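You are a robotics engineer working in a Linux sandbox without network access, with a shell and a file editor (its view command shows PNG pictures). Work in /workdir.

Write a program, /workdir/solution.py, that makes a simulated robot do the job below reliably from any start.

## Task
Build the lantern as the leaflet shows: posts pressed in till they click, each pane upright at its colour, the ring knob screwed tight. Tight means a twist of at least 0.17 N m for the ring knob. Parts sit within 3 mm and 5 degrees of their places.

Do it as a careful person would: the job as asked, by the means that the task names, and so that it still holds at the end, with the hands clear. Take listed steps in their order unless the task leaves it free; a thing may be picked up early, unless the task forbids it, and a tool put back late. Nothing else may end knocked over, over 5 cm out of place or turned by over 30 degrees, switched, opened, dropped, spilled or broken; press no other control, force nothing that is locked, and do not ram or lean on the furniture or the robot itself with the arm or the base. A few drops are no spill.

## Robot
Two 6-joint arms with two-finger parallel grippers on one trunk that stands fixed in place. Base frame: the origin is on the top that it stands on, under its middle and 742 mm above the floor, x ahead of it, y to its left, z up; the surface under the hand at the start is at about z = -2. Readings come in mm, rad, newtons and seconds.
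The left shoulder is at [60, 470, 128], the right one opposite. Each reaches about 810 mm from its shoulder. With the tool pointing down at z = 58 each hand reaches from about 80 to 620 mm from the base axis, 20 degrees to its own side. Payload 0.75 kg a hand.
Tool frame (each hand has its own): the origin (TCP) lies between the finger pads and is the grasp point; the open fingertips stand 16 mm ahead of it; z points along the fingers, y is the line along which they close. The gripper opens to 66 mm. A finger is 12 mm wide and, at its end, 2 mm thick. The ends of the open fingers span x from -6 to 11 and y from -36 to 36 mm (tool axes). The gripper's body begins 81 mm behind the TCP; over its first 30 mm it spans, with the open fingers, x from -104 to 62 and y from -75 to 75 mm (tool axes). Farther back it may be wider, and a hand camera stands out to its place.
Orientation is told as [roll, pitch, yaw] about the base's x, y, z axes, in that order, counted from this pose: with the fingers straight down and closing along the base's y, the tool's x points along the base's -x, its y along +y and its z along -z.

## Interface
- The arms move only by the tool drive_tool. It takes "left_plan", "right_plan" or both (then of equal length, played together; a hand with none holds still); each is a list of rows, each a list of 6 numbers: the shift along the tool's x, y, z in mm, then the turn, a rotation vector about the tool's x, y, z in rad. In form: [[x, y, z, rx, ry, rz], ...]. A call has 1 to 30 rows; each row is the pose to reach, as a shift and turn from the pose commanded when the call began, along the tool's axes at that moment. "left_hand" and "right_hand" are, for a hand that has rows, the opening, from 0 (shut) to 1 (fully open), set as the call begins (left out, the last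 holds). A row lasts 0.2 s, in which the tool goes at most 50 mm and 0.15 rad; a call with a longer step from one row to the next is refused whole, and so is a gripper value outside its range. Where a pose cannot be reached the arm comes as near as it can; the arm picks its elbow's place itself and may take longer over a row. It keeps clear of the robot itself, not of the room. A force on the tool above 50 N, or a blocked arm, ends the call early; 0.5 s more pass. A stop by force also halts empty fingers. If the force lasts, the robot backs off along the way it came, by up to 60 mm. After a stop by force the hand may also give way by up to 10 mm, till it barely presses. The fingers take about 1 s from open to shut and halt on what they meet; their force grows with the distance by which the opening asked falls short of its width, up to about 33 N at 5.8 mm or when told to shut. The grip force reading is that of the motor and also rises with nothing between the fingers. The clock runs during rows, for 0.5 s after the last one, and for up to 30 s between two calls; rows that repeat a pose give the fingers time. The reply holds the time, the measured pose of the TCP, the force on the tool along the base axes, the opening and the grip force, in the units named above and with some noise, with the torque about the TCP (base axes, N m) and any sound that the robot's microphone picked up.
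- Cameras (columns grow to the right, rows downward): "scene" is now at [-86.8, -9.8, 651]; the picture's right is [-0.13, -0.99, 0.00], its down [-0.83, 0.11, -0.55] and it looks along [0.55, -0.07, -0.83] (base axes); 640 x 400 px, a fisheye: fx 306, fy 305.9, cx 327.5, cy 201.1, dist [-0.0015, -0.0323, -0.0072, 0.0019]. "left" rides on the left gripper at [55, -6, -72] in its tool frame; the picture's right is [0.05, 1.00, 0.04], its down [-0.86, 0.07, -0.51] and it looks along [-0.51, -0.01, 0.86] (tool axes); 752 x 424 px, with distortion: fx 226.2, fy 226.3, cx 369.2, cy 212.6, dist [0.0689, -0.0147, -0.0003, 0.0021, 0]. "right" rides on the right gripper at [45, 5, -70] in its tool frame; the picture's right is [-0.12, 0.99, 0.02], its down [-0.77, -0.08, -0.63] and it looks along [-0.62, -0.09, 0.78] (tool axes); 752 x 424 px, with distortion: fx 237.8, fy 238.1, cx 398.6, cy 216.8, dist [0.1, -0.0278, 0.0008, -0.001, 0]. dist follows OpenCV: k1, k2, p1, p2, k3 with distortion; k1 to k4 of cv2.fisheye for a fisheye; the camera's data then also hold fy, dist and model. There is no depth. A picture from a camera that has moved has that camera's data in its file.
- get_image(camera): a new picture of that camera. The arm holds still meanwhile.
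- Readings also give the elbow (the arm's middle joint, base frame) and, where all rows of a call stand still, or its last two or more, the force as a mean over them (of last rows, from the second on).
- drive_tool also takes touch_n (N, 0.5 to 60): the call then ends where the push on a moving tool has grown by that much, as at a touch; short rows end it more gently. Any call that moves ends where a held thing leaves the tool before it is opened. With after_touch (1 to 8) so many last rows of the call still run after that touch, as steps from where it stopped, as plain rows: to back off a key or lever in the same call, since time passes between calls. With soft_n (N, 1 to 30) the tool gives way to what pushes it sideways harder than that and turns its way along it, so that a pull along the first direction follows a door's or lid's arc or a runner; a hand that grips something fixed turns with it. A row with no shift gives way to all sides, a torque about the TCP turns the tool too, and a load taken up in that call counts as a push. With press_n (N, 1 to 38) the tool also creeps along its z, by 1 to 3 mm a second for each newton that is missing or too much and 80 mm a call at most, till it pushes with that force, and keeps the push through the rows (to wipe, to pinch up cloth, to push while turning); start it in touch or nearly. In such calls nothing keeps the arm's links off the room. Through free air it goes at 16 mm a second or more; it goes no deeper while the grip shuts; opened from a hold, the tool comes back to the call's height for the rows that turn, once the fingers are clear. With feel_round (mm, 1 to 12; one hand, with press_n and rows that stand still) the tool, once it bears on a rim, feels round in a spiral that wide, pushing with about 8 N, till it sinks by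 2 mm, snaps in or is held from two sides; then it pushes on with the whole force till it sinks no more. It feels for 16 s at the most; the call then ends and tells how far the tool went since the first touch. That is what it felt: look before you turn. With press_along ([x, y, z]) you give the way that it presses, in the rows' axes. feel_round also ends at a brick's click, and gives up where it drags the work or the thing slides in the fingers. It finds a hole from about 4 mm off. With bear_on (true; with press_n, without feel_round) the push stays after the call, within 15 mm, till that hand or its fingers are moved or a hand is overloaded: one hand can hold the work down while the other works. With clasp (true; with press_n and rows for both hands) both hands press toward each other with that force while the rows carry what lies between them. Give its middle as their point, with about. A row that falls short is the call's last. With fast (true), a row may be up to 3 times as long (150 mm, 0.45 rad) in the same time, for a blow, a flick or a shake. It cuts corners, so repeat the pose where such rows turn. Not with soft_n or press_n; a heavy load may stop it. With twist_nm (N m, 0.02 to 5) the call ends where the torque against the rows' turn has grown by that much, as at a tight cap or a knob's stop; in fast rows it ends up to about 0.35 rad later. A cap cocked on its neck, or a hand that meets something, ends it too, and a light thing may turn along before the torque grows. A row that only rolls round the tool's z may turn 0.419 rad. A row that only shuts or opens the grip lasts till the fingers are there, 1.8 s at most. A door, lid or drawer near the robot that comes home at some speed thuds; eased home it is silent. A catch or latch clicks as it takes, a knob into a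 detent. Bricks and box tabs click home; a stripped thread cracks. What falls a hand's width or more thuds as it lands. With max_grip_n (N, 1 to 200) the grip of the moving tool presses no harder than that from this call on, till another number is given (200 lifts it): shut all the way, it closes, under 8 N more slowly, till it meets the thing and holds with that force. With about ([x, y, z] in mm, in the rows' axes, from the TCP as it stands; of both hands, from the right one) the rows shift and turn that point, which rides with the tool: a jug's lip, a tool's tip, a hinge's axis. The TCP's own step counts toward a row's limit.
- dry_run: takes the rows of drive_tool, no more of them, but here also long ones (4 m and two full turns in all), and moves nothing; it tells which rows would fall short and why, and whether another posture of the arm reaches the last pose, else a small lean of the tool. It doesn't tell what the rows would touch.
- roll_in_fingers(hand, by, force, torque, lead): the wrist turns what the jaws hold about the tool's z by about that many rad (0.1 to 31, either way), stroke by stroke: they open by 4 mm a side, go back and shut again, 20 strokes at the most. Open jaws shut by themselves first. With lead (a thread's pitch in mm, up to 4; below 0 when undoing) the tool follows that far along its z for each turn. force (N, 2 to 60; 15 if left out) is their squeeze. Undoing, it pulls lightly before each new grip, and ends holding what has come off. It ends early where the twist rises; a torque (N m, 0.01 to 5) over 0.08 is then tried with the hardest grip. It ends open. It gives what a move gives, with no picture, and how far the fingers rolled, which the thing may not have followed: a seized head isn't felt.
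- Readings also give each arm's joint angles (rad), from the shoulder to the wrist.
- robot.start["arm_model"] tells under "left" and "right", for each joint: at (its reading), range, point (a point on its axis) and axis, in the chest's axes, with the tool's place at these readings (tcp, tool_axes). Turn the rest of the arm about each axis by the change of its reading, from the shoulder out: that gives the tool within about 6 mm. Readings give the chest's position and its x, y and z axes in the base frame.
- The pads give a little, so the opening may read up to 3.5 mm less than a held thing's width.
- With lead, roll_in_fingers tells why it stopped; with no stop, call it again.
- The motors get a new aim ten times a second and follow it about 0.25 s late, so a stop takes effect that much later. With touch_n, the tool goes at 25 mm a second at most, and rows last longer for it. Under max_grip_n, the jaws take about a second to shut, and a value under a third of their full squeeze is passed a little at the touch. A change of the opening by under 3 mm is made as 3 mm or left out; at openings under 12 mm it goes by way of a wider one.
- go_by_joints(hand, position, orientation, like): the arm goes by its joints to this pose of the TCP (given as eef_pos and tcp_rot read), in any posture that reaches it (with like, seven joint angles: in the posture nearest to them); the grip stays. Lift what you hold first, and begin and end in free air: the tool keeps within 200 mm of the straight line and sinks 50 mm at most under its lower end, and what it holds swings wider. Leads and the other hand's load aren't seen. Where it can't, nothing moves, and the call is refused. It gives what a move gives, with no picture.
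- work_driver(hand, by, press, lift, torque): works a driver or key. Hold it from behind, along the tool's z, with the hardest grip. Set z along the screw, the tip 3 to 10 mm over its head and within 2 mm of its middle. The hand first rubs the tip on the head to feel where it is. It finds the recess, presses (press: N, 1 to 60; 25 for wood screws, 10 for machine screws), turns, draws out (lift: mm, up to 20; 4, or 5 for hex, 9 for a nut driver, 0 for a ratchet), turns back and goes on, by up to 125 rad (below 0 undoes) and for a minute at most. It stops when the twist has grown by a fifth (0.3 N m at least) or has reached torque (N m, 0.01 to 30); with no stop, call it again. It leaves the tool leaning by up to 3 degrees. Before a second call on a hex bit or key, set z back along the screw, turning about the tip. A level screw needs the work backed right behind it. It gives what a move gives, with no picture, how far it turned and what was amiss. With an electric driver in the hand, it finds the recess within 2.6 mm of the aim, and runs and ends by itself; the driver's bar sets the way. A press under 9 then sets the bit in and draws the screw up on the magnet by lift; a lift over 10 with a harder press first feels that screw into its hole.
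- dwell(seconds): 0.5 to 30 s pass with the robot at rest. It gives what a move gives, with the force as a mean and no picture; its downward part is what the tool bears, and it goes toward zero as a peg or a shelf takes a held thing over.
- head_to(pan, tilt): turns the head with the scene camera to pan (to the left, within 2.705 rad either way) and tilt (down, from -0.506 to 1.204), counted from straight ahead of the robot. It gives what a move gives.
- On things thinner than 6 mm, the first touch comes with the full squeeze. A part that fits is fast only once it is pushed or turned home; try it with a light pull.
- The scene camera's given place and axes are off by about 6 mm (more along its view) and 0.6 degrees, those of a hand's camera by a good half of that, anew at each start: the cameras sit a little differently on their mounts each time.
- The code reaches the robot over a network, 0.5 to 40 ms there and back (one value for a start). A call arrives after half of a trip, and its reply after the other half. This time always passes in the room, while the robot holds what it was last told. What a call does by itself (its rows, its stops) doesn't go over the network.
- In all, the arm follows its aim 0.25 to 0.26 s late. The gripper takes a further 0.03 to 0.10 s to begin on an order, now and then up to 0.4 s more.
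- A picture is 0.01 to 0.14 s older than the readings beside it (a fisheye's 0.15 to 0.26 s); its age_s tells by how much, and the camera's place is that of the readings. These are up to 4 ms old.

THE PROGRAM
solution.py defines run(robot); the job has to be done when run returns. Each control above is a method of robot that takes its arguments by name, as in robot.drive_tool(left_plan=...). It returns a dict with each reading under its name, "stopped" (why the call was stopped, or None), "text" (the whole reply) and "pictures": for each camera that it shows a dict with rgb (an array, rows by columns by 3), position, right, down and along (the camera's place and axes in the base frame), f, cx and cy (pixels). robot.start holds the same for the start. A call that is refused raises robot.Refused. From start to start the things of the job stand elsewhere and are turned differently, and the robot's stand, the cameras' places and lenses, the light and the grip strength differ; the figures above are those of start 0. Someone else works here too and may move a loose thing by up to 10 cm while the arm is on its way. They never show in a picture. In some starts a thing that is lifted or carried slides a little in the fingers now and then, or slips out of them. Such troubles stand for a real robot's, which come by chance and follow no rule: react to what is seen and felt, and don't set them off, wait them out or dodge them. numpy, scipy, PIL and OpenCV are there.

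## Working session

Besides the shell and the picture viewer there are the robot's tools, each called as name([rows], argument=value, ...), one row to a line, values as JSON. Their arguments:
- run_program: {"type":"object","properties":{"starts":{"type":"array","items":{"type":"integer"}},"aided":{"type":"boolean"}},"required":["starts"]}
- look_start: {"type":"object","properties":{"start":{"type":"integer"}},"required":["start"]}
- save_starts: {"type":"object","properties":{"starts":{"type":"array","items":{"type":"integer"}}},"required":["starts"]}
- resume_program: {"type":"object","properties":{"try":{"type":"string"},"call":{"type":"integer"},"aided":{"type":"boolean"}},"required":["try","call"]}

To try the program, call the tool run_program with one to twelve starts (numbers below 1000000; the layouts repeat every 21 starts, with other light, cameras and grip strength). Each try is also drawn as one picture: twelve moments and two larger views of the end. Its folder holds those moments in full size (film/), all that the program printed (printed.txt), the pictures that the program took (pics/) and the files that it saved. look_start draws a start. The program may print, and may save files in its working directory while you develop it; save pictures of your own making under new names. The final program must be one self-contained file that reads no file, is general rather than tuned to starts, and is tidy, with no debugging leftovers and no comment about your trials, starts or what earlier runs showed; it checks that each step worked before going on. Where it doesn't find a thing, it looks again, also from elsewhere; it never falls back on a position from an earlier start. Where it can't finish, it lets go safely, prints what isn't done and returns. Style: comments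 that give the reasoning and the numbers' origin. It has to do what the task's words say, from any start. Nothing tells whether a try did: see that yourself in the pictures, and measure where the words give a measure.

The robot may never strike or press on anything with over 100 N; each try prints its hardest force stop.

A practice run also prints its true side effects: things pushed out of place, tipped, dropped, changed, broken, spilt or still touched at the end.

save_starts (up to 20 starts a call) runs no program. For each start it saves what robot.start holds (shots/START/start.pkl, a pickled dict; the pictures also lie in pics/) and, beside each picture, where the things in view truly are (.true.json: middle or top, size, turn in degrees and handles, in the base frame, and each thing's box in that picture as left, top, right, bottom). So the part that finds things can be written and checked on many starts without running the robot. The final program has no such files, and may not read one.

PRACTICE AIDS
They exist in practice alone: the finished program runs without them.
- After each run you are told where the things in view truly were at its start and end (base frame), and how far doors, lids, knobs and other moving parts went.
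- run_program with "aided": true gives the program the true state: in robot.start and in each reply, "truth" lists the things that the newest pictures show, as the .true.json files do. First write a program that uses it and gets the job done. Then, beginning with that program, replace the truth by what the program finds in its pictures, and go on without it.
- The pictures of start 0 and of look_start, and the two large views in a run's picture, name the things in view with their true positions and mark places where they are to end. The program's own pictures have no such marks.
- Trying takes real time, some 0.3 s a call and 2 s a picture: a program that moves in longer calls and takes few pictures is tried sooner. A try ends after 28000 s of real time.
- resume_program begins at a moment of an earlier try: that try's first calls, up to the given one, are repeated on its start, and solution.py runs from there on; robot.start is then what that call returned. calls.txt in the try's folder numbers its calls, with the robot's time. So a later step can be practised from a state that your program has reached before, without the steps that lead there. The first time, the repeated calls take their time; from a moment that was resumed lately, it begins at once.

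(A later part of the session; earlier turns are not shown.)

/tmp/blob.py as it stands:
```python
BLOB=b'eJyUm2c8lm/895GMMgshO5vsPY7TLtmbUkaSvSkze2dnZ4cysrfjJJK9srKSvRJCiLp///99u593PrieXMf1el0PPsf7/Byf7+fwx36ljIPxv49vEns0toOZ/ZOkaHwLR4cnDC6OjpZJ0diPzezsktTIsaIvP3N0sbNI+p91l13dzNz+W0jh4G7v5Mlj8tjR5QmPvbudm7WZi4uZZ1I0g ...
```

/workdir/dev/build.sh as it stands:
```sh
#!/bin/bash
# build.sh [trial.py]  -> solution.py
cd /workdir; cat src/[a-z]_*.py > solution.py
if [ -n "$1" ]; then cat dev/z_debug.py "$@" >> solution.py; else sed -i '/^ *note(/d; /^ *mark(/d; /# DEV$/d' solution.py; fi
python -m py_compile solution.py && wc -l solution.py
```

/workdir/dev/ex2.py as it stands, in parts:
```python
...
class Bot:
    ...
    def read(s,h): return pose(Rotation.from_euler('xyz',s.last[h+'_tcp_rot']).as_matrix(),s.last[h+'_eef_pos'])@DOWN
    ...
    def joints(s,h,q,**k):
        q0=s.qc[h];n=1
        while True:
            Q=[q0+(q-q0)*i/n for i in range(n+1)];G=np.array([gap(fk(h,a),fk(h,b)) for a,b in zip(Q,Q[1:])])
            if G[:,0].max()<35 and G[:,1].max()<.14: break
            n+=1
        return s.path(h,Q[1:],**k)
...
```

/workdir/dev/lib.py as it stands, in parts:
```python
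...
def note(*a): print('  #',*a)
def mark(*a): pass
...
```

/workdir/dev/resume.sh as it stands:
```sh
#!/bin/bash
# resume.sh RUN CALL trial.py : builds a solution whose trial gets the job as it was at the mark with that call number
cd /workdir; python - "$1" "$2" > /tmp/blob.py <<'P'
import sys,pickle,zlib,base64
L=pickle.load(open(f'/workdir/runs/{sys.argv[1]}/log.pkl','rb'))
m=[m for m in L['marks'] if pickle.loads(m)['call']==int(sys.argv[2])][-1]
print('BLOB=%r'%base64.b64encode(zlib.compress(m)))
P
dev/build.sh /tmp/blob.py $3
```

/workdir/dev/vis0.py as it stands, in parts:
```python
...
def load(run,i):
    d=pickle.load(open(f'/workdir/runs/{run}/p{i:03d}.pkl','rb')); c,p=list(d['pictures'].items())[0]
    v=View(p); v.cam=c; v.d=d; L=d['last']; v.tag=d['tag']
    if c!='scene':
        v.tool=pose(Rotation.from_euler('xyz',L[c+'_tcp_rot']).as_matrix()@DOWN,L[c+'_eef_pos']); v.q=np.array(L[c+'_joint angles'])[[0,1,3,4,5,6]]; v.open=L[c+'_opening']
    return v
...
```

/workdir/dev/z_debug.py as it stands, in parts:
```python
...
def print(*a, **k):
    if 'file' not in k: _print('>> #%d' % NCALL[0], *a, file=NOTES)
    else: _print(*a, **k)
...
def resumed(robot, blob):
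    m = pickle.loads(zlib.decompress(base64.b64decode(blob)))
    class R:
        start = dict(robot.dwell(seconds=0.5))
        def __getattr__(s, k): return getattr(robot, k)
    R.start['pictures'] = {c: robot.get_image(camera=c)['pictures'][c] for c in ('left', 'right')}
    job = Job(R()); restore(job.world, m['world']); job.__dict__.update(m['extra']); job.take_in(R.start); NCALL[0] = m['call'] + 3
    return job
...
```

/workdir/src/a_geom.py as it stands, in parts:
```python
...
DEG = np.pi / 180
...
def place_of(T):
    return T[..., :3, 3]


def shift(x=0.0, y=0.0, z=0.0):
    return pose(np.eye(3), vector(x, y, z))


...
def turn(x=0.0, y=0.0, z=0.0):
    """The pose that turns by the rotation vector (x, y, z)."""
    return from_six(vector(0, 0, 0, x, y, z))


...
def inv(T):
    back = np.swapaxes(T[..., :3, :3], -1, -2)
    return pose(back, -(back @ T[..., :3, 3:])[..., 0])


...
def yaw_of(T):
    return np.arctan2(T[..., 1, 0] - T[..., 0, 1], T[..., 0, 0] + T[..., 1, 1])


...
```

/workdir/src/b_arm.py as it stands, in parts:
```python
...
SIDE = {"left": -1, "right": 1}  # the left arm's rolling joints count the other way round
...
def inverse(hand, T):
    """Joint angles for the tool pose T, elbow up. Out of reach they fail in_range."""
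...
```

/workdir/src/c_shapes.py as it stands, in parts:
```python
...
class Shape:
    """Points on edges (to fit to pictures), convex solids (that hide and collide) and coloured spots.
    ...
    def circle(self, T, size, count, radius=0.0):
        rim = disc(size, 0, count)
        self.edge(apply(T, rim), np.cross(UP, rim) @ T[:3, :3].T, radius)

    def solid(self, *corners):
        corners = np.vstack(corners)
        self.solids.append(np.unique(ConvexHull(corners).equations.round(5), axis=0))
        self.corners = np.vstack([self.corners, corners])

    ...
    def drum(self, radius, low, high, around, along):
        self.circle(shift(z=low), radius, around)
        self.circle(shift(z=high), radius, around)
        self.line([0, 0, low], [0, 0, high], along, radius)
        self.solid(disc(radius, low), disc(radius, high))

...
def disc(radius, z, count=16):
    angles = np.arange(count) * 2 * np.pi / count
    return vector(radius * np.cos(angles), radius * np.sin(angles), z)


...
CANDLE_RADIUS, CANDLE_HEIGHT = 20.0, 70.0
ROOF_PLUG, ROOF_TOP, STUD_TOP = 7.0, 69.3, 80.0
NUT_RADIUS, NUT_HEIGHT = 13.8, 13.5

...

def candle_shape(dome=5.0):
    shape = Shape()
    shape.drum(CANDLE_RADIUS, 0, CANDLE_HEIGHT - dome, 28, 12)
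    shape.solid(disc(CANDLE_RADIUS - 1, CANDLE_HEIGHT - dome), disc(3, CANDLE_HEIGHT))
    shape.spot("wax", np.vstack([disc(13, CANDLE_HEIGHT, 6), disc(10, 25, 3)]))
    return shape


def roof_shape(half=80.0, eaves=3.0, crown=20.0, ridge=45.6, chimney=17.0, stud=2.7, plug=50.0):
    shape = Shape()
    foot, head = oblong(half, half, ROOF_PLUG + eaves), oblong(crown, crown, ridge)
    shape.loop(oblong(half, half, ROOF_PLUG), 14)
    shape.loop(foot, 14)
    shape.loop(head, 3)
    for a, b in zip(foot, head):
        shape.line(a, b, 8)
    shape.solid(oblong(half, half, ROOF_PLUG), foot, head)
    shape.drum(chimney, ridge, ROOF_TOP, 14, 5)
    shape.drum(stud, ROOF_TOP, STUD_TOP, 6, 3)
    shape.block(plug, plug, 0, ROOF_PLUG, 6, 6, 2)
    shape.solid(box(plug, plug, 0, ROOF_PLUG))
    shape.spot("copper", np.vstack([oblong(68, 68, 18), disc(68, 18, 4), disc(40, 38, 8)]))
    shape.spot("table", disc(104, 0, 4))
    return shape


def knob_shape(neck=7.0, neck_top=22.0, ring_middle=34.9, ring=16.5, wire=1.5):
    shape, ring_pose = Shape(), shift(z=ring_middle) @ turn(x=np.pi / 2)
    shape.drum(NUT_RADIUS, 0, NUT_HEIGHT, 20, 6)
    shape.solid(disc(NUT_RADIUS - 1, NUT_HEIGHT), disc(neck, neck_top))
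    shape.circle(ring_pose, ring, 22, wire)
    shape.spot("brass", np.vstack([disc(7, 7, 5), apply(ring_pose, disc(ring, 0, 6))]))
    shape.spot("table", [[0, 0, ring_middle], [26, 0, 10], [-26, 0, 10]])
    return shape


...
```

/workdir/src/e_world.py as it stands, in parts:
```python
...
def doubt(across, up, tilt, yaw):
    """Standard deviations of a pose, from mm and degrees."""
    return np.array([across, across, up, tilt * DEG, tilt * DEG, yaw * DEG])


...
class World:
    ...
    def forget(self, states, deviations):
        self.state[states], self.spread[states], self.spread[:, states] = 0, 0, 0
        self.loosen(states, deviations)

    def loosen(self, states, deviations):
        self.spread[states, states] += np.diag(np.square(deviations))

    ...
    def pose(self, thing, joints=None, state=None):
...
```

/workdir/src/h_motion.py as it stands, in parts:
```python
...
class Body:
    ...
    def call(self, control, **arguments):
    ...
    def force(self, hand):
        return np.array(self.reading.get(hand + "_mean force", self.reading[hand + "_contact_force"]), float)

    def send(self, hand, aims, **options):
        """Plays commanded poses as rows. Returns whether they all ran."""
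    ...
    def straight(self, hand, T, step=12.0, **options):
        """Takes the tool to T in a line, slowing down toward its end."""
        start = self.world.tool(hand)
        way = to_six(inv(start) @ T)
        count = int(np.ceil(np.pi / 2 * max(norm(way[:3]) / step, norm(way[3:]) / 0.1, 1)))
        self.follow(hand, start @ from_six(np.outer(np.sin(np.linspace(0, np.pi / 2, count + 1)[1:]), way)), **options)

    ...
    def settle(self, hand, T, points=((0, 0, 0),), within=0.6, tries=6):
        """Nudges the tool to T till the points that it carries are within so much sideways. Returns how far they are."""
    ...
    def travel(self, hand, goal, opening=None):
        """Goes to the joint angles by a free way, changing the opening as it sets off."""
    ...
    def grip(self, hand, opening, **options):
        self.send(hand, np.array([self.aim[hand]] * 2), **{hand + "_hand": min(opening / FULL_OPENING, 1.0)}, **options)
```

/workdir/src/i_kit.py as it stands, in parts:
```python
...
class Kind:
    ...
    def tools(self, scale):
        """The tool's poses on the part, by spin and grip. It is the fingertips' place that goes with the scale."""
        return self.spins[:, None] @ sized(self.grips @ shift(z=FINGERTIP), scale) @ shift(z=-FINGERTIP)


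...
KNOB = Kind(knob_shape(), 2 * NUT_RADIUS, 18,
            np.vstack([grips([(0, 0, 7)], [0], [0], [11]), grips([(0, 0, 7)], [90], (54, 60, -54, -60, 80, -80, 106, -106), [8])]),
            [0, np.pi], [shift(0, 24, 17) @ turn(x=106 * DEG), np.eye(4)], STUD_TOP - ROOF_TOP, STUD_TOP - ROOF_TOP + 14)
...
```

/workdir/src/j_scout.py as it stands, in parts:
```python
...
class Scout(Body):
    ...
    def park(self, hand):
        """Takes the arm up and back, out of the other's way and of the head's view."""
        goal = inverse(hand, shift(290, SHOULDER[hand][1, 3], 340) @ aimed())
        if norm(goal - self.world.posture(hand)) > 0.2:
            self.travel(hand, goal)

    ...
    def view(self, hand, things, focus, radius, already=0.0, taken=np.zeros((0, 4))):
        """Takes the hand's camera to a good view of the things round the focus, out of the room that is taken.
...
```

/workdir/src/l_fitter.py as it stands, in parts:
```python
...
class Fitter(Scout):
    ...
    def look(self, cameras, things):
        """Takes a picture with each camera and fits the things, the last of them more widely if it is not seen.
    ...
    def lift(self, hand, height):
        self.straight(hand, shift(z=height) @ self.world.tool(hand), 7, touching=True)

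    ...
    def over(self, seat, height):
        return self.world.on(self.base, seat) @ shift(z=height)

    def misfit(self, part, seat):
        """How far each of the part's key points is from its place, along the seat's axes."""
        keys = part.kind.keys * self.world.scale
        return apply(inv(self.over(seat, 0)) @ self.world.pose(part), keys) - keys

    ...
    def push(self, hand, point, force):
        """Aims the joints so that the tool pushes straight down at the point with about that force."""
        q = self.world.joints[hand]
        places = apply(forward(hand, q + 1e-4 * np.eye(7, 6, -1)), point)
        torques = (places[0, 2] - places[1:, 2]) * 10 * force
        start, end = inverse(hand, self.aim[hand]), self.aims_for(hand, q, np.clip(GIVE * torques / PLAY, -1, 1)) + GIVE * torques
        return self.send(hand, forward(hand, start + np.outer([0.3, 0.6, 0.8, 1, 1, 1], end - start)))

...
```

View /workdir/v/a.png

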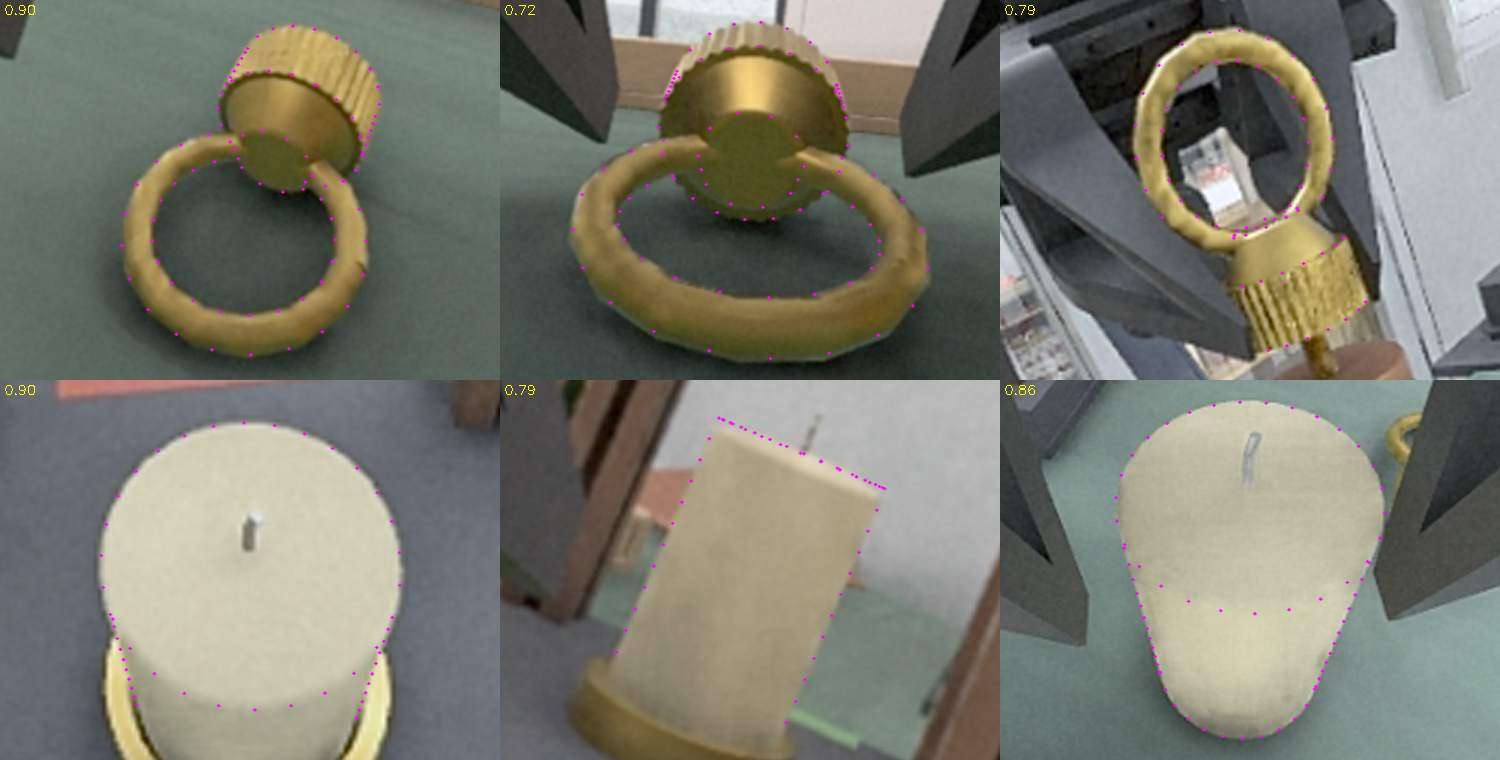

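```bash
cd /workdir && python - <<'E'
p='src/c_shapes.py';s=open(p).read()
s=s.replace('''def candle_shape(dome=5.0):
    shape = Shape()
    shape.drum(CANDLE_RADIUS, 0, CANDLE_HEIGHT - dome, 28, 12)
    shape.solid(disc(CANDLE_RADIUS - 1, CANDLE_HEIGHT - dome), disc(3, CANDLE_HEIGHT))
''','''def candle_shape(chamfer=2.3):
    shape = Shape()
    shape.drum(CANDLE_RADIUS, chamfer, CANDLE_HEIGHT - chamfer, 28, 12)
    shape.solid(disc(CANDLE_RADIUS - chamfer, 0), disc(CANDLE_RADIUS - chamfer, CANDLE_HEIGHT))
''').replace("neck_top=22.0, ring_middle=34.9, ring=16.5, wire=1.5","neck_top=21.0, ring_middle=35.2, ring=16.8, wire=2.4").replace("NUT_RADIUS, NUT_HEIGHT = 13.8, 13.5","NUT_RADIUS, NUT_HEIGHT = 13.7, 13.2").replace('''    shape.circle(ring_pose, ring, 22, wire)
''','''    shape.circle(shift(z=neck_top), neck, 8)
    shape.circle(ring_pose, ring, 22, wire)
''').replace("ridge=45.6, chimney=17.0, stud=2.7","ridge=45.3, chimney=17.0, stud=2.9")
open(p,'w').write(s)
E
cat > dev/trial2.py <<'E'
def trial(robot):
    j=resumed(robot,BLOB); w=j.world; K=np.array([1,1,1,57,57,57]); p=j.knob; G=[j.roof]; h='right'
    p.seat=p.home@shift(z=4.8)@turn(z=yaw_of(inv(j.over(p.home,0))@w.pose(p))); w.forget(p.states,doubt(.3,1,1,3))
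    j.park('left'); j.park('right'); g=KNOB.tools(w.scale)[:,0]
    def target():
        T=j.over(p.home,j.misfit(p,p.home)[0,2]); T=T@turn(z=yaw_of(inv(T)@w.pose(p)))@g
        return T[np.argmin(abs(SIDE[h]*inverse(h,T)[:,5]+1.57))]
    j.travel(h,inverse(h,shift(z=50)@target()),52); j.look([h],G+[p]); j.straight(h,shift(z=3)@target())
    j.view('left',[j.roof,p],place_of(w.pose(p)),30)
    for k in range(12):
        w.loosen(p.states,doubt(.1,1,.3,15)); j.look(['left',h],[j.base]+G+[p]); note('knob',j.misfit(p,p.home),yaw_of(w.pose(p))/DEG,yaw_of(w.pose(j.roof))/DEG)
        j.straight(h,target()); j.settle(h,target()); j.grip(h,0); j.push(h,(0,0,0),5); note('grip',w.openings[h],j.force(h),j.reading[h+'_wrist_torque'],w.joints[h][5]); mark(j,'gripped')
        q0=w.joints[h][5]
        for m in range(3):
            a=inverse(h,j.aim[h]); ok=j.send(h,j.aim[h]@turn(z=np.linspace(0,np.pi/3,10)[1:]),twist_nm=.25)
            note('turn',ok,j.reading['stopped'],w.joints[h][5]-a[5],j.force(h),j.reading[h+'_wrist_torque'],j.reading[h+'_eef_pos'])
            if not ok: break
        p.seat=p.seat@turn(z=q0-w.joints[h][5])
        if not ok: break
        j.push(h,(0,0,0),0); j.grip(h,52)
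    mark(j,'stopped')
    r=j.call('dwell',seconds=1); note(r['text'][:900])
    for m in range(8):
        j.send(h,j.aim[h]@turn(z=np.array([.01,.01,.01]))); note('more',w.joints[h][5],inverse(h,j.aim[h])[5],j.force(h),j.reading[h+'_wrist_torque'])
    w.loosen(p.states,doubt(.1,1,.3,15)); j.look(['left',h],[j.base]+G+[p]); note('knob',j.misfit(p,p.home),yaw_of(w.pose(p))/DEG,yaw_of(w.pose(j.roof))/DEG)
    j.grip(h,52); j.lift(h,70); j.park('left'); j.park(h)
E
dev/resume.sh 016_start5 579 dev/trial2.py; tail -2 runs/016_start5/calls.txt
```

```text
1736 solution.py
578 931.0 s get_image
579 931.0 s get_image
```

resume_program(try="016_start5", call=579)

```text
start 5: the program ran to its end; ended at 1303 s after 199 calls; force stops 1, the hardest at 50 N; side effects: none; picture: runs/017_start5/film.png
truly, at the start (base frame, mm): lantern base middle [201.0, -107.0, 9.0], turned -177.0 degrees; lantern candle middle [304.0, 46.0, 26.0], turned 134.0 degrees; green pane middle [376.0, -233.0, 70.0], turned -2.0 degrees; yellow pane middle [374.0, -275.0, 70.0], turned -2.0 degrees; blue pane middle [373.0, -317.0, 70.0], turned -2.0 degrees; red pane middle [371.0, -360.0, 70.0], turned -2.0 degrees; top frame middle [270.0, 265.0, 0.0], turned 9.0 degrees; copper roof middle [339.0, -587.0, 31.0], turned -21.0 degrees; corner post middle [397.0, 125.0, 84.0], turned -170.0 degrees; corner post middle [400.0, 80.0, 84.0], turned 93.0 degrees; corner post middle [402.0, 36.0, 84.0], turned 93.0 degrees; corner post middle [404.0, -8.0, 84.0], turned 93.0 degrees; ring knob middle [231.0, 78.0, 2.0], turned -86.0 degrees; post holder middle [401.0, 58.0, 5.0], turned -87.0 degrees; pane holder middle [373.0, -298.0, 7.0], turned -92.0 degrees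; lantern leaflet middle [560.0, -125.0, 123.0], turned -93.0 degrees
truly, at the end (base frame, mm): lantern base middle [210.0, -118.0, 9.0], turned 173.0 degrees; green pane middle [204.0, -174.0, 85.0], turned 173.0 degrees; red pane middle [154.0, -111.0, 85.0], turned 83.0 degrees; top frame middle [210.0, -119.0, 164.0], turned -97.0 degrees; copper roof middle [210.0, -119.0, 201.0], turned 172.0 degrees; corner post middle [162.0, -55.0, 85.0], turned -97.0 degrees; corner post middle [273.0, -69.0, 85.0], turned 83.0 degrees; corner post middle [148.0, -167.0, 85.0], turned 83.0 degrees; corner post middle [259.0, -181.0, 85.0], turned 83.0 degrees; ring knob middle [210.0, -119.0, 255.0], turned -7.0 degrees; pane holder middle [373.0, -298.0, 7.0], turned -92.0 degrees; folded red t-shirt middle [168.0, 753.0, 22.0], turned -92.0 degrees
```

```bash
cd /workdir && ls runs | tail -1; cut -c1-250 runs/017*/notes.txt | grep -v -E "MARK|settled|^left|^chest" | tail -70
```

```text
017_start5
  #677 drive_tool right hand out of reach, approached as far as the arm can: row 10 (row 10: joint 6 at its end (1 is at the shoulder); short by 1.0 mm and 0.052 rad)
  #678 drive_tool right hand out of reach, approached as far as the arm can: row 1 (row 1: joint 6 at its end (1 is at the shoulder); short by 1.0 mm and 0.052 rad)
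  #683 grip 25.3 [-0.27  0.37  5.02] [0.29, -0.17, -0.03] -0.8898716786253349
  #684 turn True None 1.0406102730089946 [ 2.7  4.9 10. ] [-0.14, 0.11, 0.03] [204.2, -116.2, 251.6]
  #685 turn True None 1.0414596987033204 [1.4 0.4 5. ] [-0.13, 0.13, 0.03] [204.3, -116.5, 251.5]
  #686 turn True None 1.0374844202260176 [-0.1 -0.6  5.6] [0.11, -0.18, 0.0] [204.0, -116.6, 251.4]
  #690 knob [[0.12 0.17 2.89]] 113.99180767817236 174.26401462311475
  #695 grip 25.3 [-0.31 -0.08  1.42] [0.02, -0.2, 0.03] -0.8751330432399218
  #696 turn True None 1.037151379912154 [-0.1  0.9  3.5] [-0.05, -0.06, 0.03] [203.7, -117.3, 252.4]
  #697 turn True None 1.039096496409058 [-0.6 -2.1  0.1] [0.3, -0.1, 0.05] [203.8, -117.4, 252.3]
  #698 turn True None 1.0413086594976955 [-1.6 -3.8 -0.1] [0.38, -0.28, 0.04] [203.8, -117.2, 252.2]
  #702 knob [[-0.08 -0.07  2.51]] -65.24178359167698 174.4388962888956
  #703 drive_tool right hand out of reach, approached as far as the arm can: row 10 (row 10: joint 6 at its end (1 is at the shoulder); short by 2.0 mm and 0.087 rad)
  #704 drive_tool right hand out of reach, approached as far as the arm can: row 1 (row 1: joint 6 at its end (1 is at the shoulder); short by 1.0 mm and 0.052 rad)
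  #708 grip 25.3 [1.02 2.88 7.16] [0.19, -0.16, -0.02] -0.8958129179943485
  #709 turn True None 1.0428268203661115 [0.4 1.4 3.8] [-0.15, -0.03, 0.04] [204.0, -117.6, 252.1]
  #710 turn True None 1.0401663324218915 [-2.1 -2.1  0.3] [0.22, -0.12, 0.01] [204.1, -117.6, 252.0]
  #711 turn True None 1.0390255802707948 [-1.1 -3.2  1.8] [0.35, -0.23, 0.02] [203.8, -117.7, 251.8]
  #715 knob [[0.03 0.06 2.03]] 115.3006459296928 174.49010523939236
  #716 drive_tool right hand out of reach, approached as far as the arm can: row 11 (row 11: joint 6 at its end (1 is at the shoulder); short by 3.0 mm and 0.157 rad)
  #717 drive_tool right hand out of reach, approached as far as the arm can: row 1 (row 1: joint 6 at its end (1 is at the shoulder); short by 1.0 mm and 0.052 rad)
  #721 grip 25.3 [ 2.07  4.09 10.26] [-0.26, 0.33, 0.06] -0.9030388701914877
  #722 turn True None 1.0387648998411239 [2.  5.1 9.1] [-0.15, 0.11, 0.03] [203.9, -117.3, 250.9]
  #723 turn True None 1.0386962066427905 [0.5 1.1 6.7] [0.11, 0.03, 0.04] [204.0, -117.5, 250.7]
  #724 turn True None 1.033867640649297 [-0.8 -3.   1. ] [0.14, -0.11, 0.04] [204.1, -117.5, 250.5]
  #728 knob [[-0.02  0.04  1.32]] -65.16662191420792 174.43488263629385
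  #733 grip 25.3 [0.45 1.03 4.09] [-0.14, 0.24, 0.04] -0.8917727206752079
  #734 turn True None 1.0435465689055319 [ 1.2 -0.7  0.3] [0.03, -0.09, 0.06] [203.7, -117.9, 250.7]
  #735 turn True None 1.0386890577062937 [-0.5  0.2  0.9] [-0.02, 0.0, 0.04] [203.7, -118.0, 250.6]
  #736 turn True None 1.0373105752349965 [1.6 3.6 6.6] [-0.06, -0.05, 0.04] [203.9, -117.8, 250.4]
  #740 knob [[ 0.06 -0.02  0.89]] 115.65568111901254 174.47475601688302
  #741 drive_tool right hand out of reach, approached as far as the arm can: row 10 (row 10: joint 6 at its end (1 is at the shoulder); short by 1.0 mm and 0.07 rad)
  #742 drive_tool right hand out of reach, approached as far as the arm can: row 1 (row 1: joint 6 at its end (1 is at the shoulder); short by 2.0 mm and 0.052 rad)
  #745 grip 25.3 [1.68 4.18 6.2 ] [-0.09, -0.05, 0.01] -0.9202145707320899
  #746 turn True None 1.0389562941813164 [0.9 1.1 3.6] [0.23, 0.04, 0.04] [203.8, -117.3, 248.1]
  #747 turn True None 1.0340057421753515 [-0.6  2.   2.6] [0.34, -0.02, 0.04] [204.2, -117.7, 247.9]
  #748 turn True None 1.0376480223058637 [-1.2 -2.6  0.9] [0.25, 0.04, -0.02] [204.7, -118.0, 247.2]
  #752 knob [[-0.05 -0.05  0.41]] -66.08571359297626 173.38619299306944
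  #758 grip 25.3 [-0.71 -0.98  3.58] [0.21, -0.16, 0.0] -0.8735672436283515
  #759 turn True None 1.0378429503838635 [1.4 0.9 3.2] [-0.11, 0.08, 0.09] [204.8, -116.8, 248.2]
  #760 turn True None 1.0281580439924463 [-0.6 -0.9  1.6] [0.01, -0.05, 0.17] [204.5, -117.3, 248.0]
  #761 drive_tool stopped in row 9 (right hand): the torque grew by the amount asked; the commanded pose is now the measured one
  #761 turn False stopped in row 9 (right hand): the torque grew by the amount asked; the commanded pose is now the measured one 0.9864391692881422 [1.7 3.6 3.6] [-0.09, 0.05, 0.02] [202.7, -114.1, 247.6]
  #762 time: 1274.4
right_eef_pos: [202.8, -114.1, 247.7]
right_tcp_rot: [-0.04, 0.061, -1.054]
right_contact_force: [1.6, 1.6, 4.0]
right_mean force: [1.13, 2.91, 3.93]
right_wrist_torque: [-0.01, -0.05, 0.06]
right_opening: 21.9
right_grip_force: 33.5
right_joint angles: [1.15, 0.08, 0.0, 1.407, 0.073, 1.649, 2.208]
right_elbow: [94.1, -393.9, 422.1]
head pan, tilt: [-0.002, 0.981]
  #763 more 2.210065753334785 2.22215935471603 [1.54 2.59 3.97] [-0.05, -0.03, 0.1]
  #764 more 2.210413501600713 2.2321593547160297 [1.91 3.2  4.26] [-0.09, 0.03, 0.15]
  #765 more 2.2193452575564536 2.24215935471603 [ 0.27 -0.66  1.22] [0.51, -0.06, 0.23]
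  #766 more 2.2225810823179404 2.2521593547160297 [-1.33 -4.5  -7.26] [0.53, -0.32, 0.25]
  #767 more 2.223435127708299 2.26215935471603 [ 0.62  0.75 -2.69] [0.19, -0.21, 0.34]
  #768 drive_tool stopped in row 3 (right hand): the force on the tool passed its limit at 50 N (the readings are from after the stop); the commanded pose is now the measured one
  #768 more 2.228766075508523 2.228766075508523 [ 0.44 -0.3  -3.13] [-0.06, -0.01, -0.02]
  #769 more 2.2307647207895887 2.238766075508523 [-0.41 -1.79 -3.7 ] [0.22, -0.05, 0.05]
  #770 more 2.232738025809212 2.248766075508523 [-0.65 -2.18 -4.55] [0.23, -0.35, 0.14]
  #772 miss ring knob pic 25 left m0.46 n24 s9
  #772 miss ring knob pic 26 right m0.32 n56 s4
  #772 miss ring knob pic 25 left m0.48 n25 s5
  #772 miss ring knob pic 26 right m0.40 n57 s3
  #772 miss ring knob pic 25 left m0.50 n24 s1
  #772 miss ring knob pic 26 right m0.41 n58 s1
  #772 knob [[0.05 0.05 0.49]] 115.4850051800532 171.56817482009072
```

```bash
cd /workdir; cut -c1-150 runs/017*/notes.txt | grep -v -E "MARK|settled|^left|^chest" | head -34; grep -E " knob " runs/017*/notes.txt | grep -v miss | cut -c1-70; python - <<'E'
import pickle
d=pickle.load(open('/workdir/shots/5/start.pkl','rb'))
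for h in ('left','right'):
    m=d['arm_model'][h]
    print([j['range'] for j in (m['joints'] if 'joints' in m else m)] if not 'range' in m else m['range'])
E
cd dev; python show.py 017_start5 knob -751 -752 -771 -772 -599 -600
```

```text
  #587 drive_tool right hand out of reach, approached as far as the arm can: row 13 (row 13: joint 6 at its end (1 is at the shoulder); short by 3.0 m
  #594 knob [[-0.03  0.15  5.14]] 64.70950352634769 -176.98761555558227
  #595 drive_tool right hand out of reach, approached as far as the arm can: row 2 (row 2: joint 6 at its end (1 is at the shoulder); short by 3.0 mm 
  #603 drive_tool right hand out of reach, approached as far as the arm can: row 24 (row 24: joint 4, 6 at its end (1 is at the shoulder); short by 2.
  #604 drive_tool right hand out of reach, approached as far as the arm can: row 1 (row 1: joint 4, 6 at its end (1 is at the shoulder); short by 1.0 
  #604 grip 25.3 [1.2 3.8 1.4] [-0.07, -0.4, 0.16] -0.11016483333239423
  #605 drive_tool right hand out of reach, approached as far as the arm can: row 1 (row 1: joint 4, 6 at its end (1 is at the shoulder); short by 1.0 
  #605 turn True None 3.030497863203959 [1.5 7.3 5. ] [-0.22, -0.58, 0.11] [199.4, -108.5, 253.6]
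  #606 drive_tool right hand out of reach, approached as far as the arm can: row 1 (row 1: joint 4, 6 at its end (1 is at the shoulder); short by 1.0 
  #606 turn True None 1.9830702808429157 [1.5 5.8 3.1] [-0.11, -0.58, 0.14] [199.5, -108.5, 253.6]
  #607 drive_tool right hand out of reach, approached as far as the arm can: row 1 (row 1: joint 4, 6 at its end (1 is at the shoulder); short by 1.0 
  #607 turn True None 0.9349350576319526 [0.3 3.8 1.7] [-0.1, -0.62, 0.07] [199.5, -108.6, 253.6]
  #611 miss ring knob pic 3 left m0.53 n80 s2
  #611 miss ring knob pic 4 right m0.50 n84 s3
  #611 miss ring knob pic 3 left m0.54 n80 s2
  #611 miss ring knob pic 4 right m0.50 n84 s3
  #611 miss ring knob pic 3 left m0.48 n79 s4
  #611 miss ring knob pic 4 right m0.49 n84 s1
  #611 knob [[-0.01  0.12  5.15]] 64.41132401205277 -177.2983591487863
  #621 drive_tool right hand out of reach, approached as far as the arm can: row 24 (row 24: joint 4, 6 at its end (1 is at the shoulder); short by 2.
  #622 drive_tool right hand out of reach, approached as far as the arm can: row 1 (row 1: joint 4, 6 at its end (1 is at the shoulder); short by 1.0 
  #622 grip 25.5 [ 0.   2.8 -0.6] [0.06, -0.02, 0.14] -0.10824949131513693
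  #623 drive_tool right hand out of reach, approached as far as the arm can: row 1 (row 1: joint 4, 6 at its end (1 is at the shoulder); short by 1.0 
  #623 turn True None 3.028700690302134 [1.  3.3 0.3] [0.01, -0.02, 0.15] [197.3, -109.6, 253.7]
  #624 drive_tool right hand out of reach, approached as far as the arm can: row 1 (row 1: joint 4, 6 at its end (1 is at the shoulder); short by 1.0 
  #624 turn True None 1.981794537545525 [1.  1.7 0. ] [0.11, -0.03, 0.14] [197.8, -109.7, 253.8]
  #625 drive_tool right hand out of reach, approached as far as the arm can: row 1 (row 1: joint 4, 6 at its end (1 is at the shoulder); short by 2.0 
  #625 turn True None 0.934190201775144 [-0.3  0.7  0.5] [0.18, -0.02, 0.08] [197.8, -109.7, 253.8]
  #629 miss ring knob pic 6 right m0.48 n86 s1
  #629 knob [[0.46 0.42 3.96]] 60.64062220120876 -177.28301319413194
  #639 grip 0.0 [-2.39  0.84 -0.47] [0.22, -0.12, -0.03] -3.1095855193363207
  #640 turn True None 1.0202845868387458 [0.1 4.5 3.7] [-0.28, 0.22, 0.22] [184.9, -101.6, 251.5]
  #641 turn True None 1.0257026602542756 [4.8 3.3 2.7] [-0.29, 0.23, 0.12] [198.9, -105.5, 252.7]
  #642 drive_tool right hand out of reach, approached as far as the arm can: row 9 (row 9: joint 4, 6 at its end (1 is at the shoulder); short by 1.0 
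  #594 knob [[-0.03  0.15  5.14]] 64.70950352634769 -176.9876155555822
  #611 knob [[-0.01  0.12  5.15]] 64.41132401205277 -177.2983591487863
  #629 knob [[0.46 0.42 3.96]] 60.64062220120876 -177.28301319413194
  #646 knob [[-0.39 -0.48  3.96]] -111.25361453097825 -177.28301319413
  #661 knob [[-0.47  1.75  3.9 ]] 115.00898169653632 175.0936304371852
  #676 knob [[-0.08 -0.09  3.56]] -65.56531887490397 174.2258462246248
  #690 knob [[0.12 0.17 2.89]] 113.99180767817236 174.26401462311475
  #702 knob [[-0.08 -0.07  2.51]] -65.24178359167698 174.4388962888956
  #715 knob [[0.03 0.06 2.03]] 115.3006459296928 174.49010523939236
  #728 knob [[-0.02  0.04  1.32]] -65.16662191420792 174.4348826362938
  #740 knob [[ 0.06 -0.02  0.89]] 115.65568111901254 174.4747560168830
  #752 knob [[-0.05 -0.05  0.41]] -66.08571359297626 173.3861929930694
  #772 knob [[0.05 0.05 0.49]] 115.4850051800532 171.56817482009072
[[-3.05433, 3.05433], [-1.81514, 1.22173], [0.0, 0.0], [0.03491, 3.10669], [-3.05433, 3.05433], [-1.8326, 2.19911], [-3.05433, 3.05433]]
[[-3.05433, 3.05433], [-1.81514, 1.22173], [0.0, 0.0], [0.03491, 3.10669], [-3.05433, 3.05433], [-1.8326, 2.19911], [-3.05433, 3.05433]]
```

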